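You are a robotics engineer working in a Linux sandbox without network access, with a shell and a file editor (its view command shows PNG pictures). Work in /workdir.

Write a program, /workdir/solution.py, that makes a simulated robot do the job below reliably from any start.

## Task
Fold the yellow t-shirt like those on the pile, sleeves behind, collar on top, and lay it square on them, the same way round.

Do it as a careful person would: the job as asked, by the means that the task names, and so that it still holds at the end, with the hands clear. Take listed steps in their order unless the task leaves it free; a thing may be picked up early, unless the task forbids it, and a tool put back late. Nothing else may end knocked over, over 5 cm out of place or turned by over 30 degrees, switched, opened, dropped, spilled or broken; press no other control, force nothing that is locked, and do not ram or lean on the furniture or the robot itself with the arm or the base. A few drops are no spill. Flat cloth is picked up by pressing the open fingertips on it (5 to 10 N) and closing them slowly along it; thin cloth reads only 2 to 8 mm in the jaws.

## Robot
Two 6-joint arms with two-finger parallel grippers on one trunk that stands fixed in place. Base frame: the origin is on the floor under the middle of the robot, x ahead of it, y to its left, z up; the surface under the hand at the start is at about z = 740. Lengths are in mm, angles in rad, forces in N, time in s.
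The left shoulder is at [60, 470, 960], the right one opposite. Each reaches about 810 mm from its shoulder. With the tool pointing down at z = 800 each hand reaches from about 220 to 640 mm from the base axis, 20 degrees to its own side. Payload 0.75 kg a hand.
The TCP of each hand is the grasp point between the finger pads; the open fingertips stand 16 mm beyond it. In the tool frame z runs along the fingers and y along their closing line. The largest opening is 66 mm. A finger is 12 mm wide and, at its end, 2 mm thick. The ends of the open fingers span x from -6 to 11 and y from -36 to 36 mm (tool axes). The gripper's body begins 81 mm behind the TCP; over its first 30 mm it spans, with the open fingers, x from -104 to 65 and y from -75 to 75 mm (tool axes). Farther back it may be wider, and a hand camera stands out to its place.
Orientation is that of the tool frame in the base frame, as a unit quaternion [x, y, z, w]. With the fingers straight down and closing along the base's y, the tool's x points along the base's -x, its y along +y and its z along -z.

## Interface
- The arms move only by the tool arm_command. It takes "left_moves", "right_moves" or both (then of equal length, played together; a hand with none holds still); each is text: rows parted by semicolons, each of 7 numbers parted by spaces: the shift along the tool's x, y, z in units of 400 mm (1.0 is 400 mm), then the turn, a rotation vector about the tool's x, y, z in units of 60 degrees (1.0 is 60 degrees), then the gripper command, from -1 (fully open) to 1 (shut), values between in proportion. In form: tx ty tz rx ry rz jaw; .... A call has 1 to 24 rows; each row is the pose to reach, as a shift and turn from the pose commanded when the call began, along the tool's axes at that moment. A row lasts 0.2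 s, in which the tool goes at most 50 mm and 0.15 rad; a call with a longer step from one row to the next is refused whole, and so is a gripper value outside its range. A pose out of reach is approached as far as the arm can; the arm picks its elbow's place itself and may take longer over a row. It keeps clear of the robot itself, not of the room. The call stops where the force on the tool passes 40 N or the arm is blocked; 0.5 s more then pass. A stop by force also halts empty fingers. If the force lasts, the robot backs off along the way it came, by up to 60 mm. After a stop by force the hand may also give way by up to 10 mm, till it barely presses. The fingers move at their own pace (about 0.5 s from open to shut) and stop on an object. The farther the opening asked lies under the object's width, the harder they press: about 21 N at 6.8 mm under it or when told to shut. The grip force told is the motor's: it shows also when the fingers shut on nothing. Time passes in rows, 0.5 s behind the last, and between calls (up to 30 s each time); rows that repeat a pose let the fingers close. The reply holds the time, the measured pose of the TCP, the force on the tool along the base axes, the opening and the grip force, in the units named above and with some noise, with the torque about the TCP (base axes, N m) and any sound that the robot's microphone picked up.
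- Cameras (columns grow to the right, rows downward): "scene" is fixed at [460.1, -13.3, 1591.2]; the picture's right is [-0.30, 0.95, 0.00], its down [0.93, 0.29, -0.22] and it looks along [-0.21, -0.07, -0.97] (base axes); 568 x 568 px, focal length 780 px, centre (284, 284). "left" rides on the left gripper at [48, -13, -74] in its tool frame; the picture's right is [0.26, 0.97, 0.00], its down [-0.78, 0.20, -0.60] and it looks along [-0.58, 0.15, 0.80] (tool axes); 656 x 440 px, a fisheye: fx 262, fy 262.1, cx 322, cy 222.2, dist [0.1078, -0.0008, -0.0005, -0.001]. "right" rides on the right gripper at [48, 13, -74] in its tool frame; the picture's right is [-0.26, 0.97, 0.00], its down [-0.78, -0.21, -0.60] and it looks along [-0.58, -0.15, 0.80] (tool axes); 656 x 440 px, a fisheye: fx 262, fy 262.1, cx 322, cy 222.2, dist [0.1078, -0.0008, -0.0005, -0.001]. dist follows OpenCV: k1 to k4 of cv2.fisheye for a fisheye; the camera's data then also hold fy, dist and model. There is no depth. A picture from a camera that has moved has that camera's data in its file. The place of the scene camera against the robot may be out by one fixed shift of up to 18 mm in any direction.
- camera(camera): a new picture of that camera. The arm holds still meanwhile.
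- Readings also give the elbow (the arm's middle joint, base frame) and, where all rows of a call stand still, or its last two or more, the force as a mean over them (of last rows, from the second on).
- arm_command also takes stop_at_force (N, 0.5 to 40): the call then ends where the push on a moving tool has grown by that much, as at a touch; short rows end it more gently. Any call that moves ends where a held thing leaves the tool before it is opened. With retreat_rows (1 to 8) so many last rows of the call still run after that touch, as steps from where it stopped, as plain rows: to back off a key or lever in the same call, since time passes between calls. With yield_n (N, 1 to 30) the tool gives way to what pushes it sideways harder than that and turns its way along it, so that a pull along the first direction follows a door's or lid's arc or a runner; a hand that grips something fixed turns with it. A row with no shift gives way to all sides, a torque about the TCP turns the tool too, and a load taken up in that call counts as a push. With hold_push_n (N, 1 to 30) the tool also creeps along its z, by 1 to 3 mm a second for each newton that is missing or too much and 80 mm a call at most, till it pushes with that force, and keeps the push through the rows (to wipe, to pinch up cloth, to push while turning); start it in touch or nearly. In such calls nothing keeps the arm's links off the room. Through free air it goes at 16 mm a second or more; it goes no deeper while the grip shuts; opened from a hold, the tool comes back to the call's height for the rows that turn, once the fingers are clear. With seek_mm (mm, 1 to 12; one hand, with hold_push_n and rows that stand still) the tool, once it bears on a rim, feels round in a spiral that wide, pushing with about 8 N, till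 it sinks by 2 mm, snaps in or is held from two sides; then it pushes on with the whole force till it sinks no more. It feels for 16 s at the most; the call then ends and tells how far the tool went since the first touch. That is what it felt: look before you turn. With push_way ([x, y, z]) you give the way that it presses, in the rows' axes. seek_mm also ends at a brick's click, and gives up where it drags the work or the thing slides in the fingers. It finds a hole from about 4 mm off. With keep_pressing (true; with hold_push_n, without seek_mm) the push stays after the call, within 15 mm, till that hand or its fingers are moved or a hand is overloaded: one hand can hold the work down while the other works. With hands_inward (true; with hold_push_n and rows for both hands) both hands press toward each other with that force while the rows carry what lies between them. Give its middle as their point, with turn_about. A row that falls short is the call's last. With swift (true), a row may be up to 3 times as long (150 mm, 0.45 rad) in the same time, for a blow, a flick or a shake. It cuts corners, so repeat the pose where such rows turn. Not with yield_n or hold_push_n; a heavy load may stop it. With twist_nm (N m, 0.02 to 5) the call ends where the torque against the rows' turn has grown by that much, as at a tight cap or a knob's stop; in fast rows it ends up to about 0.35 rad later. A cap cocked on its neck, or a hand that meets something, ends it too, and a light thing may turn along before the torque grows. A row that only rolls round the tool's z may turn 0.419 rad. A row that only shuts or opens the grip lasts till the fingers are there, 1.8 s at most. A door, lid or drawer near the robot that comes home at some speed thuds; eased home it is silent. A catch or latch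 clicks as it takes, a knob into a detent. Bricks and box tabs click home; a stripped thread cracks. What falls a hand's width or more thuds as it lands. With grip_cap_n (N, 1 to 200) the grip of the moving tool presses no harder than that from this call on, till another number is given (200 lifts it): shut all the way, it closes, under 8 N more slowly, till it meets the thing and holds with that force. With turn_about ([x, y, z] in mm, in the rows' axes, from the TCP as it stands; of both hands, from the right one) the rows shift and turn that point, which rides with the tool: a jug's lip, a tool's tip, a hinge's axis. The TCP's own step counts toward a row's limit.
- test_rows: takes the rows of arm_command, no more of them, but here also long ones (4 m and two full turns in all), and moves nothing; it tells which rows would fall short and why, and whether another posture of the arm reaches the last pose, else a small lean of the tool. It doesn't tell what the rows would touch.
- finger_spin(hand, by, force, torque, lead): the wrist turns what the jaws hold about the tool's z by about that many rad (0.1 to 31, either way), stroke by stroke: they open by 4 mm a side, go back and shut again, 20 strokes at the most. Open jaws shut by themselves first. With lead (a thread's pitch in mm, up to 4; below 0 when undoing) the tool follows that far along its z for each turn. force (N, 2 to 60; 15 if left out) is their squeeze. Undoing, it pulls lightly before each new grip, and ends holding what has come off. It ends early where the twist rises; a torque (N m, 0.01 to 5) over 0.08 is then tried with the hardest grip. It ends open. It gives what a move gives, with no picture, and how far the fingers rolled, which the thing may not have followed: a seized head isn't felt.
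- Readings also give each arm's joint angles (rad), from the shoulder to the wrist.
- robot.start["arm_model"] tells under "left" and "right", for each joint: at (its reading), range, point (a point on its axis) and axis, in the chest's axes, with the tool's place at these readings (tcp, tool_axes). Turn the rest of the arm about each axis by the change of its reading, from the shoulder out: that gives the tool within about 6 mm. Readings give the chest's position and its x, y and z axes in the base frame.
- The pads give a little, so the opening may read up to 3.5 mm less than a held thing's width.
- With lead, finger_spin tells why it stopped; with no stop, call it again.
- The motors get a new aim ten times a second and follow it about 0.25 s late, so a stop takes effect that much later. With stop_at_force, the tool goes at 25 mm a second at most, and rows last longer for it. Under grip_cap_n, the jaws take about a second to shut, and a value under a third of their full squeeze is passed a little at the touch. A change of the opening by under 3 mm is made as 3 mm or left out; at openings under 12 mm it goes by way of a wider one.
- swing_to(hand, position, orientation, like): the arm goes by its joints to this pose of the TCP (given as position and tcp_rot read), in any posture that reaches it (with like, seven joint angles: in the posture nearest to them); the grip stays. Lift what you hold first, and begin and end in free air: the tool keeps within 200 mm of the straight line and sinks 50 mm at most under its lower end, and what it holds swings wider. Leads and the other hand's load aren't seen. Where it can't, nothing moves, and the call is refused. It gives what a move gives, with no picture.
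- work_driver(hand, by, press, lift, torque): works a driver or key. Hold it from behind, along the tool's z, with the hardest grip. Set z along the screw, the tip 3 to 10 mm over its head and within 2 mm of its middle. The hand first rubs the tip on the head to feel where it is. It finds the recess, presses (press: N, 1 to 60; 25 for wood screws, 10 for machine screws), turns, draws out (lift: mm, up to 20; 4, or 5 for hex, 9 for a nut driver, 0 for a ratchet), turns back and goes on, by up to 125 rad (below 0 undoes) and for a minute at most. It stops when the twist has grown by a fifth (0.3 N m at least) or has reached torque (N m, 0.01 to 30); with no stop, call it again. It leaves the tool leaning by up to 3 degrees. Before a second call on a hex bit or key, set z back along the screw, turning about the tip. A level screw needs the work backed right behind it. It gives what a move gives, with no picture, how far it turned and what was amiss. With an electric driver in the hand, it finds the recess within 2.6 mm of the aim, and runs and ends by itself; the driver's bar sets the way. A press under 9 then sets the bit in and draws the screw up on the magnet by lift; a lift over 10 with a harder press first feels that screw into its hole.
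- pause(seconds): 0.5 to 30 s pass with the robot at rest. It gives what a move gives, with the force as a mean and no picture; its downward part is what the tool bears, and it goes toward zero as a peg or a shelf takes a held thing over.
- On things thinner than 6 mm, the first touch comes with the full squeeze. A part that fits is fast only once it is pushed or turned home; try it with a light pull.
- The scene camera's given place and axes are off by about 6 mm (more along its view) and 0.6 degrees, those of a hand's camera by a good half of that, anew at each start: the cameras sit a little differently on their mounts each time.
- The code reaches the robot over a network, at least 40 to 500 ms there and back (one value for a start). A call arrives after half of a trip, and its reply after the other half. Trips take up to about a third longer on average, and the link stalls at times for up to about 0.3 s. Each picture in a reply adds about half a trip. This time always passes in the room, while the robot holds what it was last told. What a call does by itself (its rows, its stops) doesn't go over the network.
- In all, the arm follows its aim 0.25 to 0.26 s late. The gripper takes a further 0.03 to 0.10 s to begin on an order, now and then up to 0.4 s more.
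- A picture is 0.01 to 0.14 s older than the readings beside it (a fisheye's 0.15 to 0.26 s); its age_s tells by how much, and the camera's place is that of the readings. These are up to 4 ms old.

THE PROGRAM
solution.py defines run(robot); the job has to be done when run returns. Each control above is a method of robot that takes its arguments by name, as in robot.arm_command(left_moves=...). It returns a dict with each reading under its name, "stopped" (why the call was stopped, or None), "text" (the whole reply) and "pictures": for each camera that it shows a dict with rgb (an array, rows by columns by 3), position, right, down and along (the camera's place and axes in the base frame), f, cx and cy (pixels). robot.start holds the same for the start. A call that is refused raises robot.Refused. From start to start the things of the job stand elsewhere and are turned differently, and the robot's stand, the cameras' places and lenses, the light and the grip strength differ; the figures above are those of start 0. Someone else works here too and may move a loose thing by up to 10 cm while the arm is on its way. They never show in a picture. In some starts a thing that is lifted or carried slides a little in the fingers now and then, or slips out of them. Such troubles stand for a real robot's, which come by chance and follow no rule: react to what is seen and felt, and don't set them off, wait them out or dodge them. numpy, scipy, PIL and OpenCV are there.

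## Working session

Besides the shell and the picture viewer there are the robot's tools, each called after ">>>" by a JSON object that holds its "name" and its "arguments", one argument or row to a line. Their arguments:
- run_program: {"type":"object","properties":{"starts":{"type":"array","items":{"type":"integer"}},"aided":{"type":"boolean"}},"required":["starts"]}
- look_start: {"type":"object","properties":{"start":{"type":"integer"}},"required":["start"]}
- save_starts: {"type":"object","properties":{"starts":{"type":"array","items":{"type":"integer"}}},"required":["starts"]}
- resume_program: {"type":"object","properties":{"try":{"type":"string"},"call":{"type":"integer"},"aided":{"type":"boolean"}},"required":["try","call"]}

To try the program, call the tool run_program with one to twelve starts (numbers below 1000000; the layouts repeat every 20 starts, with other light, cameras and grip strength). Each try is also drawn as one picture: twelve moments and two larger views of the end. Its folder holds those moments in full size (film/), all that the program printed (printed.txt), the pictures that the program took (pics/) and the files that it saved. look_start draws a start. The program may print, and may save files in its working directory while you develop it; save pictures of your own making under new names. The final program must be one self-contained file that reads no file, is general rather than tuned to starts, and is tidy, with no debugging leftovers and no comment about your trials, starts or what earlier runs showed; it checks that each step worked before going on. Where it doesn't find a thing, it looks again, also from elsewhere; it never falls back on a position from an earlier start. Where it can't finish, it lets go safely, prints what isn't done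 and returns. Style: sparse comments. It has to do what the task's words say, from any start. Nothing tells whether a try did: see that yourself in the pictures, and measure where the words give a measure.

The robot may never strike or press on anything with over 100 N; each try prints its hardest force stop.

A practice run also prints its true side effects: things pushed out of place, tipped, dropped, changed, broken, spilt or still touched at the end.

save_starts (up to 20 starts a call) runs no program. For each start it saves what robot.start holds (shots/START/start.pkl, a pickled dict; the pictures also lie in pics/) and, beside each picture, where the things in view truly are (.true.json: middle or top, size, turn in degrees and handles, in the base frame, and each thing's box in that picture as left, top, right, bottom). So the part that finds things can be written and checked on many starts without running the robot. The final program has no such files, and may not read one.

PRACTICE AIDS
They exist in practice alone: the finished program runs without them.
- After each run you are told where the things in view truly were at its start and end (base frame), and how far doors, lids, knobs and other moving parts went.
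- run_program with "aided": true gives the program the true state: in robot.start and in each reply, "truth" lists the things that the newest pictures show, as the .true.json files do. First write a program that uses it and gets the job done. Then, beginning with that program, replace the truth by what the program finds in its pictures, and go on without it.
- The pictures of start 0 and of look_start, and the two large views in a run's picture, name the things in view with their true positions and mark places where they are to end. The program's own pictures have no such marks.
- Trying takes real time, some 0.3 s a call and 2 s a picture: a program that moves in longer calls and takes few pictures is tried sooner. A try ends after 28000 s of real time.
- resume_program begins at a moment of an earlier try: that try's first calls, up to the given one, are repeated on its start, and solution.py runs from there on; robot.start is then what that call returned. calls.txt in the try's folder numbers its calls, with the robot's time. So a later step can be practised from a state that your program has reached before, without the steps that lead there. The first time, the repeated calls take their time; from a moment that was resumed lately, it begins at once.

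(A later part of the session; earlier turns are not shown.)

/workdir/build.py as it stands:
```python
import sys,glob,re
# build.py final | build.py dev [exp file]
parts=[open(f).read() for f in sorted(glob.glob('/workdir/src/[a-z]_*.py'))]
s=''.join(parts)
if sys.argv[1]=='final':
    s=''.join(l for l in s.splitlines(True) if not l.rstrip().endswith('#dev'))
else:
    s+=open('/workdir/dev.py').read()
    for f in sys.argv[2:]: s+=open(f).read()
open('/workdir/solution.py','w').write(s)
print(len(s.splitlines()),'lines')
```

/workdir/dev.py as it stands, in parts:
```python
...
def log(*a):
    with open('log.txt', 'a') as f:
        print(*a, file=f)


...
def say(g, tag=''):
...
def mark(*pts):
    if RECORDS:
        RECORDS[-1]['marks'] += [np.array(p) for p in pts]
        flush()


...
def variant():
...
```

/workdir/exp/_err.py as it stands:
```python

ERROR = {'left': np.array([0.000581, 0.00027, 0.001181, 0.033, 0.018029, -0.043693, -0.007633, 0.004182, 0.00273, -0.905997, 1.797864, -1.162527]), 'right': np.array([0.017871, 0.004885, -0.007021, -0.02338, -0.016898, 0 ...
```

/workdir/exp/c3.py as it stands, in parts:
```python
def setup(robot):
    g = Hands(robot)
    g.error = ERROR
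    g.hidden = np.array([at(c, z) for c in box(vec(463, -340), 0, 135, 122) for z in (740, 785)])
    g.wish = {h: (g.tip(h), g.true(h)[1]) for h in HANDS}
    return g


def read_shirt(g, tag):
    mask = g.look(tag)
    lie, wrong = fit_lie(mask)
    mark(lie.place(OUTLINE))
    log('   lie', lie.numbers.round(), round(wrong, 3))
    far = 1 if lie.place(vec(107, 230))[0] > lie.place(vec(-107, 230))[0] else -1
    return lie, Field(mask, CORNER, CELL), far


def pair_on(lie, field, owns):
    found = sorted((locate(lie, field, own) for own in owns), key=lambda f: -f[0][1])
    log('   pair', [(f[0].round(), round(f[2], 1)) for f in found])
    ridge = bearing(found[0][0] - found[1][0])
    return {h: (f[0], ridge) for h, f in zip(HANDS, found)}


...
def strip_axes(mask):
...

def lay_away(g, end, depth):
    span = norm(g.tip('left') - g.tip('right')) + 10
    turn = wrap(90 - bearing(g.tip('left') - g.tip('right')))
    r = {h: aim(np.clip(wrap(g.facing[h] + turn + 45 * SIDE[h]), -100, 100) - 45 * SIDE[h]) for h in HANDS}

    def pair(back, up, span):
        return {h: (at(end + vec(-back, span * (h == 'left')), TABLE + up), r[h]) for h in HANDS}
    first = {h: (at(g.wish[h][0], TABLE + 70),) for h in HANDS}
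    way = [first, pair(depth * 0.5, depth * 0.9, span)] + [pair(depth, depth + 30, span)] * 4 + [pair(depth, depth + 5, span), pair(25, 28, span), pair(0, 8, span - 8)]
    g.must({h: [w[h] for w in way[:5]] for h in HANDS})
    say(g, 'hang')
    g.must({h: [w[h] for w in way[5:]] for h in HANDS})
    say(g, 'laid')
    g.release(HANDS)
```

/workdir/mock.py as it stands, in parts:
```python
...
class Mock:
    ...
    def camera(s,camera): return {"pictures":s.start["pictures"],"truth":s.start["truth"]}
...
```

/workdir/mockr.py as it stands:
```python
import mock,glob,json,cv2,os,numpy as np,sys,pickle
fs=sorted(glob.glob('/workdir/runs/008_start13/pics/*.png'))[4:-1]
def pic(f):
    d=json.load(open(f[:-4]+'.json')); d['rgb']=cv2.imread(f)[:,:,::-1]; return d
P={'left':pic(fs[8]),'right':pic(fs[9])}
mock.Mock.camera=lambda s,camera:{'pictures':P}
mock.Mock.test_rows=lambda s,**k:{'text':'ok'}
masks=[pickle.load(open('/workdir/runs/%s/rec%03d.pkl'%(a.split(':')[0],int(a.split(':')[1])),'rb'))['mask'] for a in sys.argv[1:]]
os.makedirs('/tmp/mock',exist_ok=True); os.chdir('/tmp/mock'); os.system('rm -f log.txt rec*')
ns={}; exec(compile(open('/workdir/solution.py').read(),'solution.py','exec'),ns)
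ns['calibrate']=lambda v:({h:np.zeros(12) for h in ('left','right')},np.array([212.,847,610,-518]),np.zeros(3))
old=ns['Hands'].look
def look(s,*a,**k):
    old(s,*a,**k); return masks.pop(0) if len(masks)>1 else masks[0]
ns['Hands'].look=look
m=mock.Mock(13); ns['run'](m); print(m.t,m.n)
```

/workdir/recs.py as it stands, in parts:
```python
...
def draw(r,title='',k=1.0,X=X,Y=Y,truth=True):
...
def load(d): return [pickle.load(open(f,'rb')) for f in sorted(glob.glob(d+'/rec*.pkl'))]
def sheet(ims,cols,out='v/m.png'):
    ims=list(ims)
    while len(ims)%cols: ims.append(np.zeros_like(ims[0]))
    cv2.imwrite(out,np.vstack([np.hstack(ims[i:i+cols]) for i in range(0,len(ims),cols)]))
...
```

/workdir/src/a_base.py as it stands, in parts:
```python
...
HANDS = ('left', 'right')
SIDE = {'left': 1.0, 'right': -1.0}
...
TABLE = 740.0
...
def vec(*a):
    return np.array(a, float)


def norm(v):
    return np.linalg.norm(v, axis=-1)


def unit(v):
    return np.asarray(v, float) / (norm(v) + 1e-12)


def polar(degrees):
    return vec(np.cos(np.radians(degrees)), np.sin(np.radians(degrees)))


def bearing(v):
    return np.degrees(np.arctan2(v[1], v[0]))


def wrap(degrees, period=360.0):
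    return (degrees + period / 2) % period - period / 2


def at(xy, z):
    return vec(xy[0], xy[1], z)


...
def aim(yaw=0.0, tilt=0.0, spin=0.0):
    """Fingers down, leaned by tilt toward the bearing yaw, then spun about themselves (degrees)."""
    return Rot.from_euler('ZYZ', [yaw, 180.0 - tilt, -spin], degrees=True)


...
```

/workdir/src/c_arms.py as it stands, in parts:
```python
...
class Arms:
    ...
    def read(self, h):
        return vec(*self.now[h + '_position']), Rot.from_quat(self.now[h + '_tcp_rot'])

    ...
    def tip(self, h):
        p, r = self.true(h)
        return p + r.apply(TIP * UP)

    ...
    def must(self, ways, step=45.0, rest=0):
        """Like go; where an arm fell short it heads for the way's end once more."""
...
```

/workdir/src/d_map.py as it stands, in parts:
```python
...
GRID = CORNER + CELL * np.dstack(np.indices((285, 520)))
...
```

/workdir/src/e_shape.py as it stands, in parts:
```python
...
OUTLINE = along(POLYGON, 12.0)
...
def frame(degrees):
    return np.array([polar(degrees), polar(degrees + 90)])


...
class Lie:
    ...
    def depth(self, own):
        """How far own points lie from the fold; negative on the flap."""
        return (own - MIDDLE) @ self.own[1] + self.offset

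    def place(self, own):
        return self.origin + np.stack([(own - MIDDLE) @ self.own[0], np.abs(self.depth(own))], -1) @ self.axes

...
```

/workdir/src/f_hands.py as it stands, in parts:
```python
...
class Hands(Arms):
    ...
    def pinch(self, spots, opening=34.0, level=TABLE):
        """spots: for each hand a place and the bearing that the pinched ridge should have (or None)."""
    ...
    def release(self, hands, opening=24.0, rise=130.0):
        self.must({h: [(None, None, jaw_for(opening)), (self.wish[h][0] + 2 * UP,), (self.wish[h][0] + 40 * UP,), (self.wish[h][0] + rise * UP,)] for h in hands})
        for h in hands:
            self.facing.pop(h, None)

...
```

```bash
cd /workdir; for r in 017 018; do cut -c1-230 runs/${r}_start4/log.txt | head -40; done; python - <<'E'
from recs import *
ims=[]
for d in ('017','018'):
    R=load(f'runs/{d}_start4')
    ims.append(draw(R[-1],d,3,X=(230,740),Y=(-600,-30)))
    f=sorted(glob.glob(f'runs/{d}_start4/pics/*scene.png'))[-1]
    ims.append(cv2.resize(cv2.imread(f),ims[0].shape[1::-1]))
sheet(ims,2)
E
```

```text
variant 0
[358.7 70s] look 0 packet area 60 | l [ 270  301 1235] d[0 1 1] F[ 5 -4  8] w0.0 | r [ 270 -132 1234] d[ 0 -2 -1] F[-2 -4 -7] w0.0
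     own [[335, 133, 741], [491, 131, 741], [489, 181, 741], [380, 139, 756]] neck [389, 203, 743] open 0.35 top 785.0
[363.1 74s] down | l [ 298  543 1133] d[-3  3  3] F[0 0 4] w0.0 | r [461  -9 743] d[ 4  5 20] F[-11 -13  10] w33.8
     own [[335, 133, 741], [491, 131, 741], [489, 181, 741], [380, 139, 756]] neck [389, 203, 743] open 0.35 top 786.0
[365.2 83s] pinched | l [ 298  543 1132] d[-3  3  3] F[ 0 -1  3] w0.0 | r [465  -2 743] d[ 8 11 25] F[ 1  2 12] w3.6
     own [[337, 130, 742], [491, 131, 741], [489, 180, 741], [382, 137, 756]] neck [390, 201, 743] open 0.34 top 785.0
[367.2 91s] mid | l [ 298  543 1132] d[-3  3  2] F[-1 -1  2] w0.0 | r [ 461 -134  814] d[ -1   4 -11] F[11 10 -2] w3.4
     own [[366, 26, 745], [511, -4, 744], [514, 40, 741], [410, 23, 757]] neck [430, 78, 743] open 0.32 top 831.0
[370.3 113s] there | l [ 297  543 1131] d[-3  3  2] F[-2 -1  1] w0.0 | r [ 460 -447  803] d[5 8 6] F[3 1 4] w3.4
     own [[370, -265, 745], [485, -276, 747], [478, -249, 744], [414, -272, 763]] neck [448, -242, 742] open 0.25 top 828.0
[374.7 127s] end | l [ 298  543 1131] d[-3  3  1] F[-1  0  0] w0.0 | r [ 332 -342 1094] d[ 2 -2 -5] F[ 1 -1 -6] w0.0
     own [[365, -263, 743], [485, -276, 746], [482, -244, 741], [409, -267, 760]] neck [445, -237, 741] open 0.26 top 827.0
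variant 1
[358.6 7s] look 0 packet area 60 | l [ 270  301 1236] d[-1  1  1] F[ 5 -4  9] w0.0 | r [ 270 -132 1235] d[ 0 -2  0] F[-1 -3 -6] w0.0
     own [[335, 133, 741], [491, 131, 741], [489, 181, 741], [380, 139, 756]] neck [389, 203, 743] open 0.35 top 785.0
[363.4 13s] down | l [ 298  542 1133] d[-2  3  3] F[ 1 -2  2] w0.0 | r [541  14 747] d[ 7  8 27] F[-9 -8 12] w34.0
     own [[335, 133, 742], [491, 131, 741], [489, 181, 741], [380, 139, 756]] neck [389, 203, 743] open 0.35 top 785.0
[365.3 22s] pinched | l [ 298  542 1132] d[-2  3  3] F[-1 -1  1] w0.0 | r [543  20 747] d[ 8 13 31] F[-6 -5 13] w5.1
     own [[338, 130, 742], [492, 131, 741], [491, 182, 741], [383, 137, 756]] neck [391, 202, 742] open 0.34 top 785.0
[368.7 36s] mid | l [ 298  543 1132] d[-2  3  2] F[-1 -2  1] w0.0 | r [ 558 -276  811] d[ -2   4 -13] F[15  6 -2] w4.2
     own [[504, -53, 743], [607, -158, 742], [638, -122, 741], [539, -79, 757]] neck [589, -43, 742] open 0.33 top 829.0
[371.2 55s] there | l [ 298  543 1132] d[-2  3  2] F[-2 -2  0] w0.0 | r [ 401 -452  793] d[ 1  8 -4] F[ 9  1 -2] w4.4
     own [[514, -231, 751], [558, -335, 783], [568, -356, 784], [520, -266, 789]] neck [577, -278, 765] open 0.33 top 815.0
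[375.9 68s] end | l [ 298  543 1131] d[-2  3  2] F[-1 -1  0] w0.0 | r [ 333 -342 1094] d[ 3 -2 -6] F[ 0  0 -5] w0.0
     own [[515, -232, 747], [558, -334, 783], [568, -356, 782], [522, -263, 787]] neck [578, -278, 764] open 0.34 top 815.0
```

View /workdir/v/m.png

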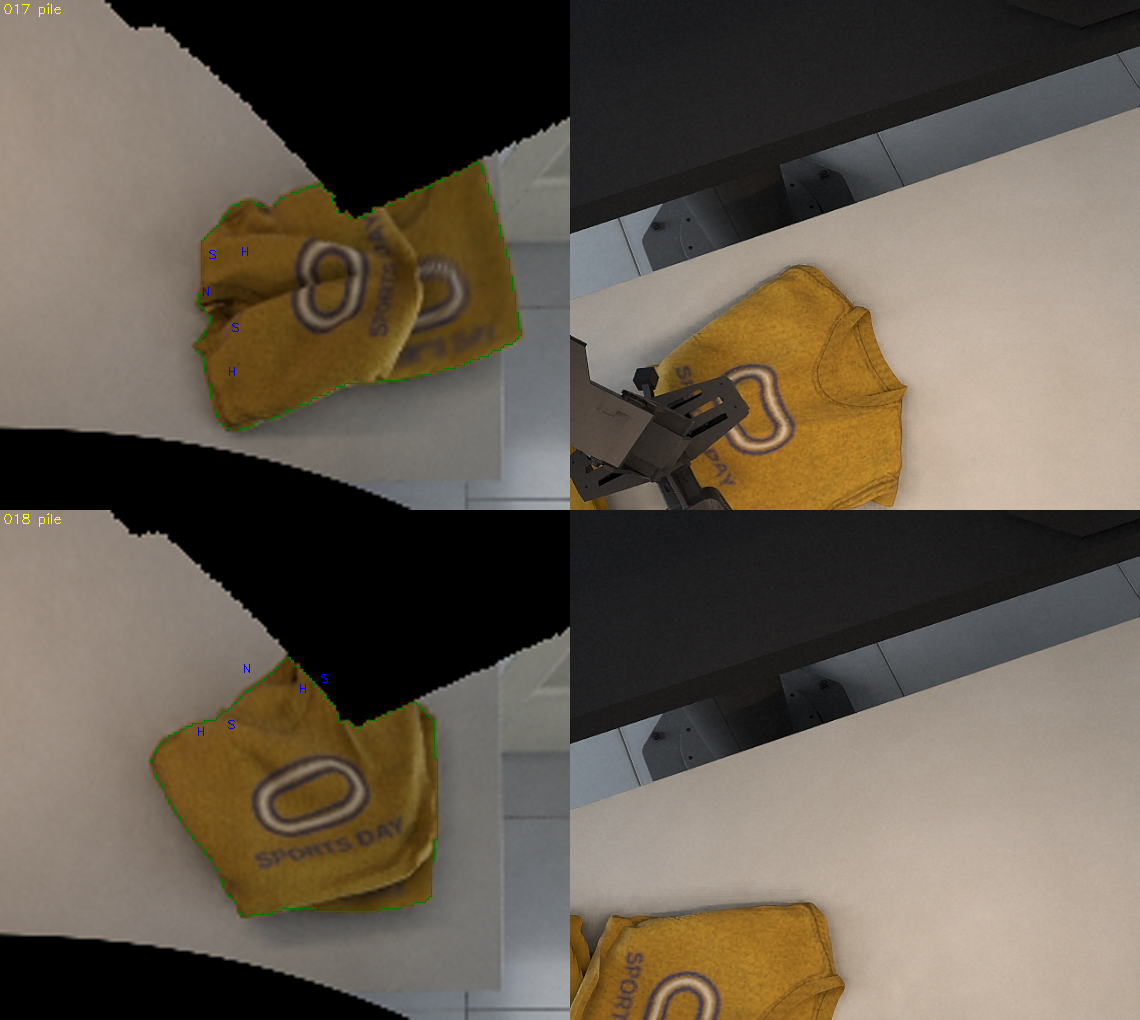

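```bash
cd /workdir
cat > exp/r3.py <<'E'


def shoulders(mask, sign):
    c, length, width, angle = strip_axes(mask)
    up, side = polar(angle) * sign, polar(angle - 90)
    pts = np.stack([(GRID[mask] - c) @ up, (GRID[mask] - c) @ side], 1)
    top = pts[:, 0].max()
    band = pts[np.abs(pts[:, 0] - (top - 62)) < 5, 1]
    return [c + (top - 56) * up + u * side for u in (band.min() + 17, band.max() - 17)], angle - 90


def run(robot):
    g = setup(robot)
    g.pinch({'left': (vec(420, 338), 0), 'right': (vec(440, -88), 0)})
    g.must({h: [(at(g.wish[h][0], TABLE + 12),), (at(g.tip(h)[:2] + (-45, -130 + 6 * SIDE[h]), TABLE + 10),)] for h in HANDS})
    g.release(HANDS)
    (near, far), ridge = shoulders(g.look('strip', 750), 1)
    g.pinch({'right': (near, ridge), 'left': (far, ridge)})
    log('facing', g.facing)
    a, b = g.tip('right')[:2], g.tip('left')[:2]
    span, middle, angle = norm(b - a) + 14, (a + b) / 2, bearing(b - a)

    def pair(xy, up, to):
        return {h: (at(xy + SIDE[h] * span / 2 * polar(to), TABLE + up), aim(g.facing[h] + to - angle, 20 * (h == 'right') * np.cos(np.radians(to)))) for h in HANDS}
    way = [pair(middle + (10, -15), 50, angle), pair(middle + (30, -70), 200, 30), pair(vec(360, 60), 320, 70), pair(vec(320, 50), 350, 90)]
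    g.must({h: [w[h] for w in way] for h in HANDS})
    say(g, 'up')
    g.robot.camera(camera='scene')
    way = [pair(vec(300, 50), 425, 90), pair(vec(330, 50), 420, 90), pair(vec(530, 50), 200, 90)]
    g.must({h: [w[h] for w in way] for h in HANDS})
    say(g, 'half')
    g.robot.camera(camera='scene')
    way = [pair(vec(500, 50), 185, 90), pair(vec(420, 50), 130, 90), pair(vec(335, 50), 55, 90), pair(vec(325, 50), 30, 90)]
    g.must({h: [w[h] for w in way] for h in HANDS}, step=35)
    say(g, 'down')
    g.release(HANDS)
    g.look('packet', 756)
E
python build.py dev exp/_err.py exp/c3.py exp/r3.py && python - <<'E'
import pickle,numpy as np
r=pickle.load(open('/workdir/runs/015_start4/rec002.pkl','rb')); r['mask']=np.roll(r['mask'],(-15,-43),(0,1))
import os; os.makedirs('/workdir/runs/000_fake',exist_ok=True); pickle.dump(r,open('/workdir/runs/000_fake/rec000.pkl','wb'))
E
python mockr.py 000_fake:0 2>&1 | tail -5;  cut -c1-150 /tmp/mock/log.txt | grep -v own
```

```text
820 lines
34.2 14
[4.6 0s] pinched | l [412 341 723] d[0 0 0] F[0 0 0] w4.0 | r [435 -94 716] d[0 0 0] F[-1  0  0] w4.0
[11.8 1s] look 0 strip area 21 | l [ 270  300 1235] d[0 0 0] F[0 0 0] w4.0 | r [ 270 -130 1235] d[0 0 0] F[-1  0  0] w4.0
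   strip [370.  -3.] 474 225 90
[17.6 1s] pinched | l [459 183 718] d[0 0 0] F[0 0 0] w4.0 | r [276 171 711] d[0 0 0] F[-1  0  0] w4.0
facing {'right': 42.84362632293775, 'left': 0.0}
[21.6 1s] up | l [ 320  149 1090] d[0 0 0] F[0 0 0] w4.0 | r [ 320  -49 1090] d[0 0 0] F[-1  0  0] w4.0
[24.2 1s] half | l [530 149 940] d[0 0 0] F[0 0 0] w4.0 | r [530 -49 940] d[0 0 0] F[-1  0  0] w4.0
[34.2 2s] look 1 packet area 21 | l [ 270  300 1235] d[0 0 0] F[0 0 0] w4.0 | r [ 270 -130 1235] d[0 0 0] F[-1  0  0] w4.0
```

>>> {"name": "resume_program", "arguments": {
  "try": "015_start4",
  "call": 219,
  "aided": true
}}

```text
start 4: the program ran to its end; ended at 370 s after 24 calls; force stops 0; side effects: none; picture: runs/019_start4/film.png
truly, at the start (base frame, mm): yellow t-shirt middle [544.0, 57.0, 775.0], its own corners (two of the hem, then the upper outer ends) [[467.0, 81.0, 742.0], [545.0, 80.0, 741.0], [535.0, -43.0, 741.0], [504.0, 142.0, 743.0]], the middle of its top edge [621.0, -17.0, 742.0], 17% lying open; folded yellow t-shirt middle [466.0, -347.0, 771.0], turned -94.0 degrees; folded yellow t-shirt middle [475.0, -347.0, 750.0], turned -96.0 degrees
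truly, at the end (base frame, mm): yellow t-shirt middle [420.0, 24.0, 754.0], its own corners (two of the hem, then the upper outer ends) [[374.0, -162.0, 742.0], [304.0, 124.0, 744.0], [484.0, 202.0, 741.0], [443.0, -67.0, 761.0]], the middle of its top edge [306.0, 54.0, 753.0], 39% lying open
```

```bash
cd /workdir && cat > show.py <<'E'
import sys
from recs import *
# show.py RUN_startN [x0 x1 y0 y1]: all records and scene pictures of one try
d='runs/'+sys.argv[1]; a=[int(v) for v in sys.argv[2:6]] or [200,720,-280,420]
ims=[draw(r,'',2.2,X=a[:2],Y=a[2:]) for r in load(d)]
h,w=ims[0].shape[:2]
for f in sorted(glob.glob(d+'/pics/*scene.png')):
    im=np.zeros_like(ims[0]); m=min(h,w); im[:m,:m]=cv2.resize(cv2.imread(f),(m,m),interpolation=cv2.INTER_AREA); ims.append(im)
sheet(ims,3)
E
cut -c1-230 runs/019_start4/log.txt | head -40; python show.py 019_start4
```

```text
[333.2 6s] down | l [420 333 742] d[ 7 -7 11] F[-1  0  8] w34.0 | r [441 -81 742] d[ 7 12 17] F[-3 -3  6] w34.0
     own [[417, -99, 741], [489, -106, 744], [401, 248, 746], [432, 266, 754]] neck [423, 354, 741] open 0.51 top 771.0
[335.2 16s] pinched | l [424 334 741] d[12 -6 13] F[-1  0 16] w6.1 | r [445 -76 742] d[10 17 24] F[-3 -2 13] w4.6
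     own [[424, -79, 742], [484, -105, 744], [402, 248, 745], [432, 266, 751]] neck [427, 338, 741] open 0.49 top 772.0
[343.8 50s] look 0 strip area 82 | l [ 270  298 1234] d[ 0 -1  0] F[ 4 -5  8] w0.0 | r [ 270 -132 1233] d[ 0 -2 -1] F[ 0 -2 -6] w0.0
     own [[379, -211, 742], [441, -229, 744], [371, 124, 745], [399, 142, 751]] neck [390, 227, 742] open 0.49 top 777.0
   strip [386.  10.] 453 219 90
[348.3 55s] down | l [476 178 744] d[ 7 -7 18] F[-2  0 14] w34.0 | r [300 185 748] d[ 6 11 28] F[ -4 -10  10] w34.0
     own [[379, -211, 742], [441, -229, 744], [371, 125, 746], [400, 142, 751]] neck [393, 231, 742] open 0.49 top 776.0
[350.3 66s] pinched | l [477 177 744] d[ 8 -8 17] F[ 2 -3 13] w3.0 | r [302 191 748] d[ 8 17 35] F[ 0 -6 11] w6.3
     own [[377, -202, 742], [440, -224, 744], [371, 129, 745], [398, 149, 752]] neck [400, 231, 752] open 0.48 top 781.0
facing {'right': 42.044068184620585, 'left': 0.0}
[354.5 87s] up | l [ 325  141 1082] d[ 5 -4 -7] F[  8 -10   4] w2.7 | r [ 324  -41 1083] d[ 4  4 -7] F[5 8 2] w2.7
     own [[410, -27, 742], [449, 28, 744], [327, 175, 916], [303, -56, 969]] neck [292, 49, 1048] open 0.2 top 1100.0
[357.6 99s] half | l [531 144 948] d[ 1 -1  8] F[-3  1  1] w2.7 | r [530 -39 951] d[ 0  6 11] F[4 5 3] w2.7
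     own [[375, -161, 742], [314, 124, 748], [543, 177, 783], [532, -69, 831]] neck [501, 51, 914] open 0.38 top 967.0
[360.3 110s] down | l [332 141 778] d[ 7 -4  9] F[ 2 -2  3] w2.7 | r [329 -36 777] d[4 9 7] F[6 6 0] w2.7
     own [[374, -162, 742], [304, 124, 744], [484, 201, 741], [442, -66, 761]] neck [306, 54, 753] open 0.39 top 798.0
[369.4 129s] look 1 packet area 66 | l [ 272  299 1235] d[ 1 -1  0] F[ 4 -4  8] w0.0 | r [ 269 -129 1233] d[-1  1 -2] F[2 5 3] w0.0
     own [[374, -162, 742], [304, 124, 744], [484, 202, 741], [443, -67, 761]] neck [306, 54, 753] open 0.39 top 789.0
```

View /workdir/v/m.png

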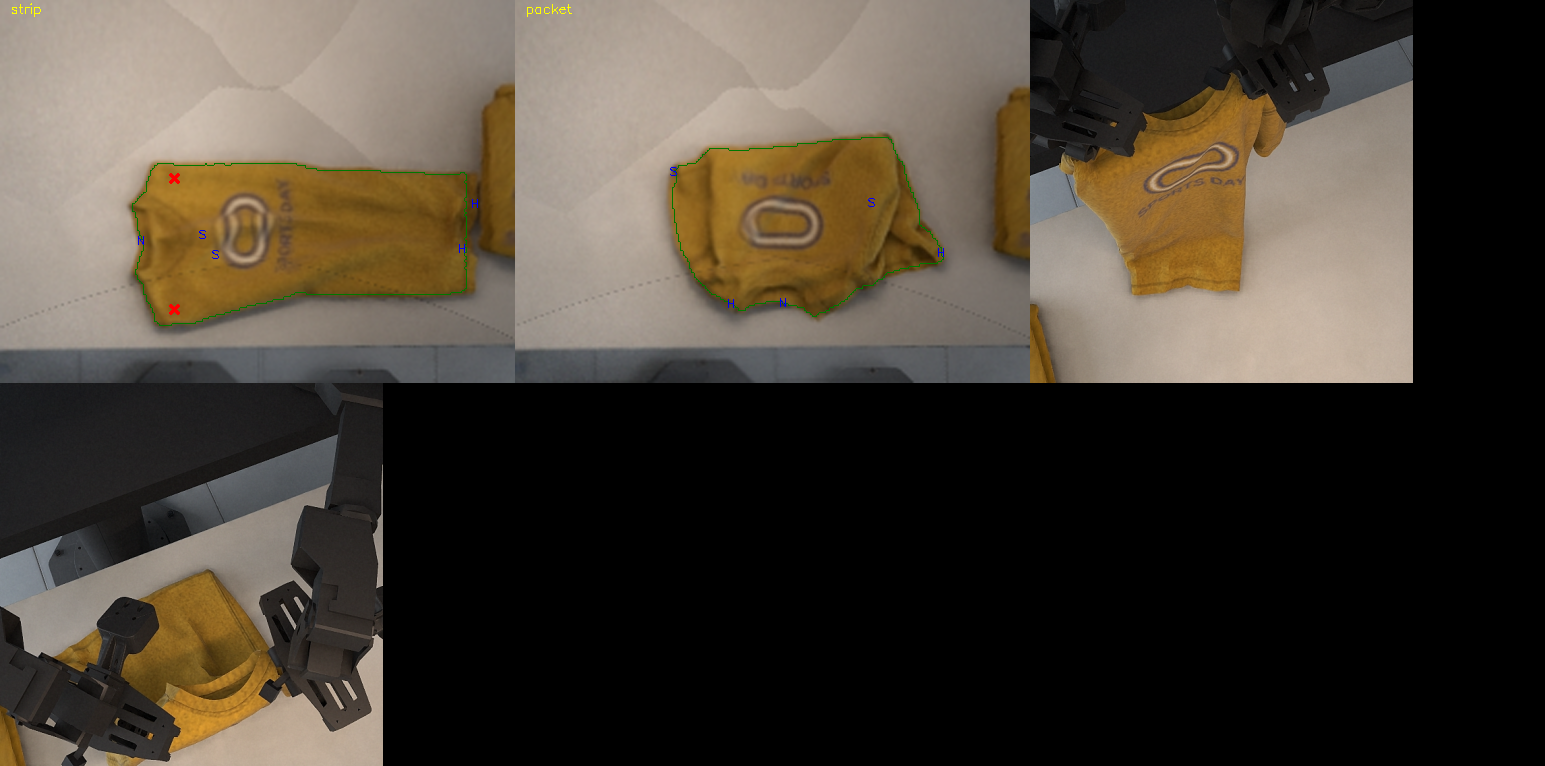

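```bash
cd /workdir
cat > exp/r3.py <<'E'


def run(robot):
    k = variant()
    log('variant', k)
    g = setup(robot)
    mask = g.look('strip', 750)
    c, length, width, angle = strip_axes(mask)
    middle = c + polar(angle) * (225 - length / 2)
    pts = (GRID[mask] - middle) @ frame(angle - 90).T
    across = pts[np.abs(pts[:, 1]) < 10, 0]
    inset = (34, 20)[k]
    g.pinch({'right': (middle + (across.min() + inset) * polar(angle - 90), angle - 90), 'left': (middle + (across.max() - inset) * polar(angle - 90), angle - 90)})
    a, b = g.tip('right')[:2], g.tip('left')[:2]
    span, middle = norm(b - a) + 14, (a + b) / 2
    log('facing', g.facing, span)

    def pair(y, up):
        return {h: (at(middle + vec(SIDE[h] * span / 2, y), TABLE + up),) for h in HANDS}
    if k == 0:
        way = [pair(0, 60), pair(60, 290), pair(60, 290), pair(60, 290), pair(60, 290)]
        g.must({h: [w[h] for w in way] for h in HANDS})
        say(g, 'hang')
        g.robot.camera(camera='scene')
        way = [pair(60, 255), pair(-160, 40), pair(-185, 22)]
        g.must({h: [w[h] for w in way] for h in HANDS})
    else:
        way = [pair(20, 60), pair(55, 200), pair(20, 235), pair(-160, 50), pair(-185, 22)]
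        g.must({h: [w[h] for w in way] for h in HANDS}, step=48)
    say(g, 'down')
    g.release(HANDS)
    g.look('packet', 756)
E
rm -rf v/claim*; python build.py dev exp/_err.py exp/c3.py exp/r3.py && python mockr.py 015_start4:2 2>&1 | tail -5; rm -rf v/claim*
```

```text
815 lines
21.400000000000002 9
```

>>> {"name": "resume_program", "arguments": {
  "try": "015_start4",
  "call": 219,
  "aided": true
}}

```text
start 4: the program ran to its end; ended at 354 s after 18 calls; force stops 0; side effects: none; picture: runs/020_start4/film.png
truly, at the start (base frame, mm): yellow t-shirt middle [544.0, 57.0, 775.0], its own corners (two of the hem, then the upper outer ends) [[467.0, 81.0, 742.0], [545.0, 80.0, 741.0], [535.0, -43.0, 741.0], [504.0, 142.0, 743.0]], the middle of its top edge [621.0, -17.0, 742.0], 17% lying open; folded yellow t-shirt middle [466.0, -347.0, 771.0], turned -94.0 degrees; folded yellow t-shirt middle [475.0, -347.0, 750.0], turned -96.0 degrees
truly, at the end (base frame, mm): yellow t-shirt middle [428.0, 32.0, 756.0], its own corners (two of the hem, then the upper outer ends) [[336.0, 74.0, 742.0], [510.0, 114.0, 742.0], [456.0, 120.0, 741.0], [379.0, 89.0, 748.0]], the middle of its top edge [417.0, 152.0, 742.0], 34% lying open
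```

>>> {"name": "resume_program", "arguments": {
  "try": "015_start4",
  "call": 219,
  "aided": true
}}

```text
start 4: the program ran to its end; ended at 356 s after 16 calls; force stops 0; side effects: none; picture: runs/021_start4/film.png
truly, at the start (base frame, mm): yellow t-shirt middle [544.0, 57.0, 775.0], its own corners (two of the hem, then the upper outer ends) [[467.0, 81.0, 742.0], [545.0, 80.0, 741.0], [535.0, -43.0, 741.0], [504.0, 142.0, 743.0]], the middle of its top edge [621.0, -17.0, 742.0], 17% lying open; folded yellow t-shirt middle [466.0, -347.0, 771.0], turned -94.0 degrees; folded yellow t-shirt middle [475.0, -347.0, 750.0], turned -96.0 degrees
truly, at the end (base frame, mm): yellow t-shirt middle [431.0, 30.0, 754.0], its own corners (two of the hem, then the upper outer ends) [[386.0, 79.0, 742.0], [511.0, 67.0, 746.0], [477.0, 110.0, 741.0], [362.0, 92.0, 744.0]], the middle of its top edge [426.0, 160.0, 742.0], 36% lying open
```

```bash
cd /workdir; for r in 020 021; do cut -c1-230 runs/${r}_start4/log.txt | tail -n +4 | head -30; done; python - <<'E'
from recs import *
ims=[]
for d in ('020','021'):
    R=load(f'runs/{d}_start4')
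    ims.append(draw(R[-1],d,3,X=(230,680),Y=(-180,300)))
f=sorted(glob.glob(f'runs/020_start4/pics/*scene.png'))[-1]
ims.append(cv2.resize(cv2.imread(f),ims[0].shape[1::-1]))
sheet(ims,3)
E
```

```text
   strip [416. 126.] 474 225 90
[337.9 14s] down | l [492 111 745] d[ 7 -8 21] F[-6  5 14] w33.8 | r [373 118 748] d[ 6 11 27] F[ -6 -12  10] w34.0
     own [[417, -96, 742], [490, -103, 744], [402, 247, 746], [433, 265, 755]] neck [422, 353, 742] open 0.51 top 769.0
[339.8 27s] pinched | l [494 110 745] d[ 9 -9 20] F[ 2 -3 12] w3.4 | r [378 123 748] d[11 15 32] F[ 0 -1 11] w6.3
     own [[410, -79, 742], [482, -95, 744], [406, 240, 747], [438, 257, 755]] neck [432, 346, 742] open 0.49 top 769.0
facing {'right': 24.815863074043932, 'left': 1.4210854715202004e-14} 130.77930481282
[342.7 40s] hang | l [ 502  174 1014] d[  1  -2 -16] F[-1  0 -5] w2.9 | r [ 374  180 1015] d[  3   4 -14] F[ 6 15  1] w2.9
     own [[359, 153, 791], [504, 130, 787], [455, 168, 806], [392, 164, 806]] neck [423, 168, 777] open 0.12 top 1024.0
[345.6 54s] down | l [505 -66 766] d[4 3 5] F[-11  14   3] w2.9 | r [376 -62 759] d[ 5  7 -3] F[ 5  9 -5] w2.9
     own [[336, 74, 742], [510, 114, 742], [456, 120, 741], [379, 89, 749]] neck [417, 152, 742] open 0.33 top 798.0
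[353.4 73s] look 1 packet area 57 | l [ 271  300 1234] d[ 1  0 -1] F[ 4 -4  9] w0.0 | r [ 268 -132 1238] d[-2 -2  3] F[-1 -4 -8] w0.0
     own [[336, 74, 742], [510, 114, 742], [456, 120, 741], [379, 89, 748]] neck [417, 152, 742] open 0.34 top 798.0
   strip [416. 126.] 474 225 90
[337.9 12s] down | l [505 112 745] d[ 6 -7 21] F[-8  6 15] w34.0 | r [359 118 747] d[ 6 10 26] F[ -5 -10   9] w34.0
     own [[417, -96, 742], [490, -102, 744], [401, 247, 746], [432, 265, 754]] neck [421, 353, 742] open 0.51 top 768.0
[339.9 23s] pinched | l [509 112 744] d[10 -6 19] F[11 -8 14] w6.5 | r [365 123 747] d[12 15 33] F[ 3  5 11] w6.3
     own [[409, -78, 742], [484, -91, 744], [407, 237, 747], [439, 254, 754]] neck [435, 343, 742] open 0.49 top 770.0
facing {'right': 25.248744099160533, 'left': 0.0} 159.2944568522021
[343.7 42s] down | l [520 -67 769] d[4 0 8] F[-8 10  3] w2.7 | r [363 -59 768] d[5 8 6] F[ 5  6 -2] w3.2
     own [[387, 79, 742], [511, 67, 746], [477, 109, 741], [362, 92, 744]] neck [426, 160, 742] open 0.35 top 784.0
[356.1 83s] look 1 packet area 61 | l [ 271  298 1235] d[ 1 -2  0] F[ 5 -4  8] w0.0 | r [ 269 -132 1238] d[-2 -2  3] F[1 2 0] w0.0
     own [[386, 79, 742], [511, 67, 746], [477, 110, 741], [362, 92, 744]] neck [426, 160, 742] open 0.36 top 786.0
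```

View /workdir/v/m.png

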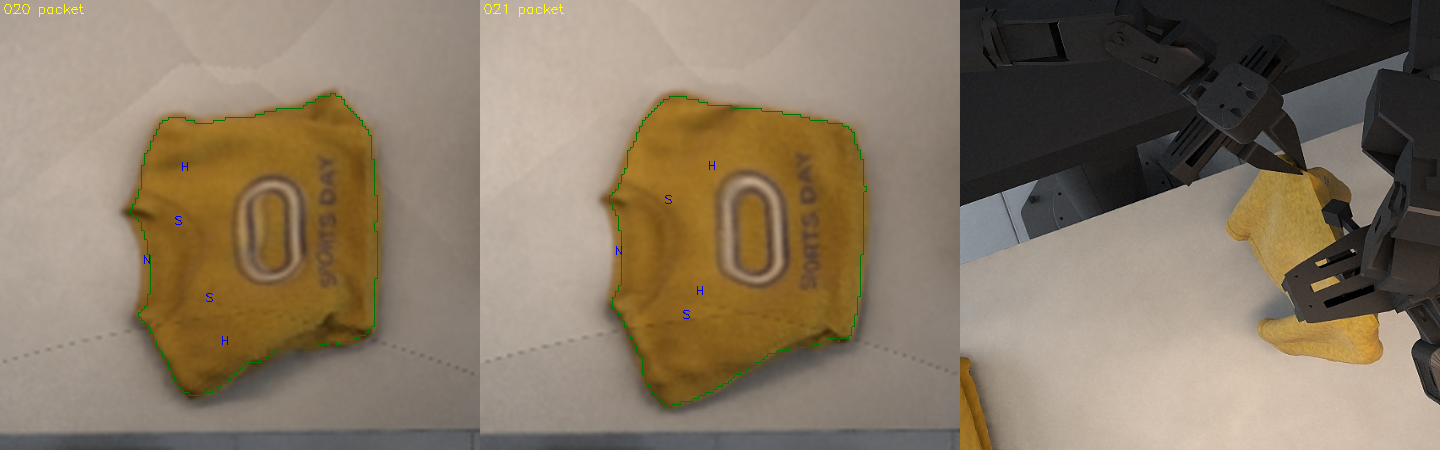

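```bash
cd /workdir
python - <<'E'
s=open('/workdir/exp/c3.py').read()
s=s[:s.index('def lay_away')]+'''def lay_away(g, end, depth, drag=30.0):
    span = norm(g.tip('left') - g.tip('right'))
    turn = wrap(90 - bearing(g.tip('left') - g.tip('right')))
    r = {h: aim(np.clip(wrap(g.facing[h] + turn + 45 * SIDE[h]), -100, 100) - 45 * SIDE[h]) for h in HANDS}

    def pair(back, up, span):
        return {h: (at(end + vec(-back, span * (h == 'left')), TABLE + up), r[h]) for h in HANDS}
    first = {h: (at(g.wish[h][0], TABLE + 70),) for h in HANDS}
    way = [first, pair(depth * 0.5, depth * 0.9, span), pair(depth, depth + 30, span + 10)]
    g.must({h: [w[h] for w in way] for h in HANDS})
    for _ in range(4):
        span += 30
        g.must(pair(depth, depth + 30, span))
        lag = (g.lag('left') - g.lag('right'))[1]
        say(g, f'span {span:.0f} lag {lag:.0f}')
        if lag > 16:
            break
    span += 16 - lag
    way = [pair(depth, depth - drag + 5, span), pair(drag + 15, 22, span), pair(12, 12, span), pair(0, 8, span - 18)]
    g.must({h: [w[h] for w in way] for h in HANDS})
    say(g, 'laid')
    g.release(HANDS)


def tuck(g, spots, inward, shift):
    a, b = g.tip('right')[:2], g.tip('left')[:2]

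    def pose(back, up, pull=8.0):
        return {h: (at(xy + back * inward + SIDE[h] * pull * unit(b - a), TABLE + up),) for h, xy in zip(HANDS, (b, a))}
    way = [pose(5, 45), pose(35, 110), pose(95, 170), pose(150, 190), pose(155, 175), pose(30, 32), pose(-10, 16), pose(12 - shift, 12), pose(-shift, 10, 0)]
    g.must({h: [w[h] for w in way] for h in HANDS}, step=35)
    say(g, 'tucked')
    g.release(HANDS)


def extent(mask, p, direction, half=9.0):
    pts = (GRID[mask] - p) @ np.array([direction, (-direction[1], direction[0])]).T
    run = pts[np.abs(pts[:, 1]) < half, 0]
    return run.min(), run.max()
'''
s=s.replace("    mark(lie.place(OUTLINE))\n","    mark(lie.place(OUTLINE))\n    g.mask = mask\n")
open('/workdir/exp/c3.py','w').write(s)
E
cat > exp/r3.py <<'E'


def run(robot):
    g = setup(robot)
    lie, field, s = read_shirt(g, 'flipped')
    g.pinch(pair_on(lie, field, [vec(103 * s, 15), vec(98 * s, 420)]))
    lay_away(g, vec(620, -80), 365)
    lie, field, s = read_shirt(g, 's3')
    s = 1 if lie.depth(vec(107, 230)) > lie.depth(vec(-107, 230)) else -1
    spots = pair_on(lie, field, [vec(97 * s, 15), vec(97 * s, 420)])
    inward = polar(spots['left'][1] - 90)
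    for h, wide in (('left', 198), ('right', 195)):
        p, ridge = spots[h]
        lo, hi = extent(g.mask, p - SIDE[h] * 10 * polar(ridge), inward)
        log(h, 'edges', lo, hi)
        spots[h] = (p + inward * max(hi - wide, lo + 50), ridge)
    g.pinch(spots)
    tuck(g, spots, inward, 120)
    g.look('strip', 750)
E
python build.py dev exp/_err.py exp/c3.py exp/r3.py && python mockr.py 014_start4:1 015_start4:1 015_start4:2 2>&1 | tail -5
```

```text
828 lines
45.000000000000014 19
```

>>> {"name": "resume_program", "arguments": {
  "try": "014_start4",
  "call": 192,
  "aided": true
}}

```text
start 4: the program crashed; ended at 299 s after 12 calls; force stops 0; side effects: sports tee is still touched; picture: runs/022_start4/film.png
truly, at the start (base frame, mm): yellow t-shirt middle [544.0, 57.0, 775.0], its own corners (two of the hem, then the upper outer ends) [[467.0, 81.0, 742.0], [545.0, 80.0, 741.0], [535.0, -43.0, 741.0], [504.0, 142.0, 743.0]], the middle of its top edge [621.0, -17.0, 742.0], 17% lying open; folded yellow t-shirt middle [466.0, -347.0, 771.0], turned -94.0 degrees; folded yellow t-shirt middle [475.0, -347.0, 750.0], turned -96.0 degrees
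truly, at the end (base frame, mm): yellow t-shirt middle [247.0, 391.0, 900.0], its own corners (two of the hem, then the upper outer ends) [[227.0, 393.0, 635.0], [239.0, 279.0, 736.0], [241.0, 428.0, 969.0], [200.0, 421.0, 797.0]], the middle of its top edge [238.0, 463.0, 1061.0], 11% lying open
Traceback (most recent call last):
  File "solution.py", line 816, in run
    lay_away(g, vec(620, -80), 365)
    ~~~~~~~~^^^^^^^^^^^^^^^^^^^^^^^
  File "solution.py", line 783, in lay_away
    g.must(pair(depth, depth + 30, span))
    ~~~~~~^^^^^^^^^^^^^^^^^^^^^^^^^^^^^^^
  File "solution.py", line 333, in must
    raise Trouble(self.now['stopped'] or 'an arm did not get to its place')
<run_path>.Trouble: stopped in row 1 (right hand): the held thing left the tool; the commanded pose is now the measured one
```

```bash
cd /workdir; cut -c1-190 runs/022_start4/log.txt | tail -n +3 | head -40; tail -2 runs/022_start4/calls.txt; python - <<'E'
from recs import *
R=load('runs/022_start4')
sheet([draw(r,'',3,X=(200,700),Y=(-150,420)) for r in R[1:]],2)
E
```

```text
   lie [264. 140. -92. 308. 156.] 0.055
   pair [(array([534., 353.]), 4.7), (array([567., -63.]), 1.6)]
[290.6 14s] down | l [531 350 741] d[ 4 -5 14] F[ 1 -1 16] w34.4 | r [570 -57 746] d[ 8 10 24] F[-14  -8  10] w34.0
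     own [[312, -97, 746], [603, -77, 742], [660, 248, 741], [407, 279, 755]] neck [429, 374, 742] open 0.83 top 767.0
[292.6 22s] pinched | l [532 350 741] d[ 5 -5 12] F[ 3 -2 10] w3.8 | r [574 -52 746] d[13 15 30] F[ 3  2 12] w5.5
     own [[331, -103, 745], [593, -71, 741], [657, 255, 741], [416, 280, 753]] neck [444, 376, 742] open 0.82 top 769.0
[297.0 46s] span 434 lag 3 | l [ 256  353 1134] d[ 1 -1 -1] F[ 5 -5  5] w3.6 | r [ 260  -78 1129] d[ 4  2 -6] F[ 8 15  9] w5.1
     own [[274, -83, 903], [269, -96, 1111], [278, 283, 977], [219, 250, 807]] neck [259, 379, 1041] open 0.17 top 1147.0
[297.8 50s] span 464 lag 6 | l [ 256  380 1134] d[ 1 -3  0] F[ 6 -9  5] w3.6 | r [ 258  -77 1129] d[ 3  3 -6] F[ 7 18  8] w4.8
     own [[256, -59, 887], [269, -86, 1109], [277, 290, 992], [216, 270, 812]] neck [262, 401, 1041] open 0.16 top 1147.0
   ODD stopped in row 1 (right hand): the held thing left the tool; the commanded pose is now the measured one {'stopped in row 1 (right hand)': 'the held thing left the tool; the commanded 
203 297.8 s arm_command
204 299.2 s arm_commandTraceback (most recent call last):
  File "<stdin>", line 3, in <module>
  File "/workdir/recs.py", line 23, in sheet
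    cv2.imwrite(out,np.vstack([np.hstack(ims[i:i+cols]) for i in range(0,len(ims),cols)]))
                    ~~~~~~~~~^^^^^^^^^^^^^^^^^^^^^^^^^^^^^^^^^^^^^^^^^^^^^^^^^^^^^^^^^^^^
    return _nx.concatenate(arrs, 0, dtype=dtype, casting=casting)
           ~~~~~~~~~~~~~~~^^^^^^^^^^^^^^^^^^^^^^^^^^^^^^^^^^^^^^^
ValueError: need at least one array to concatenate
```

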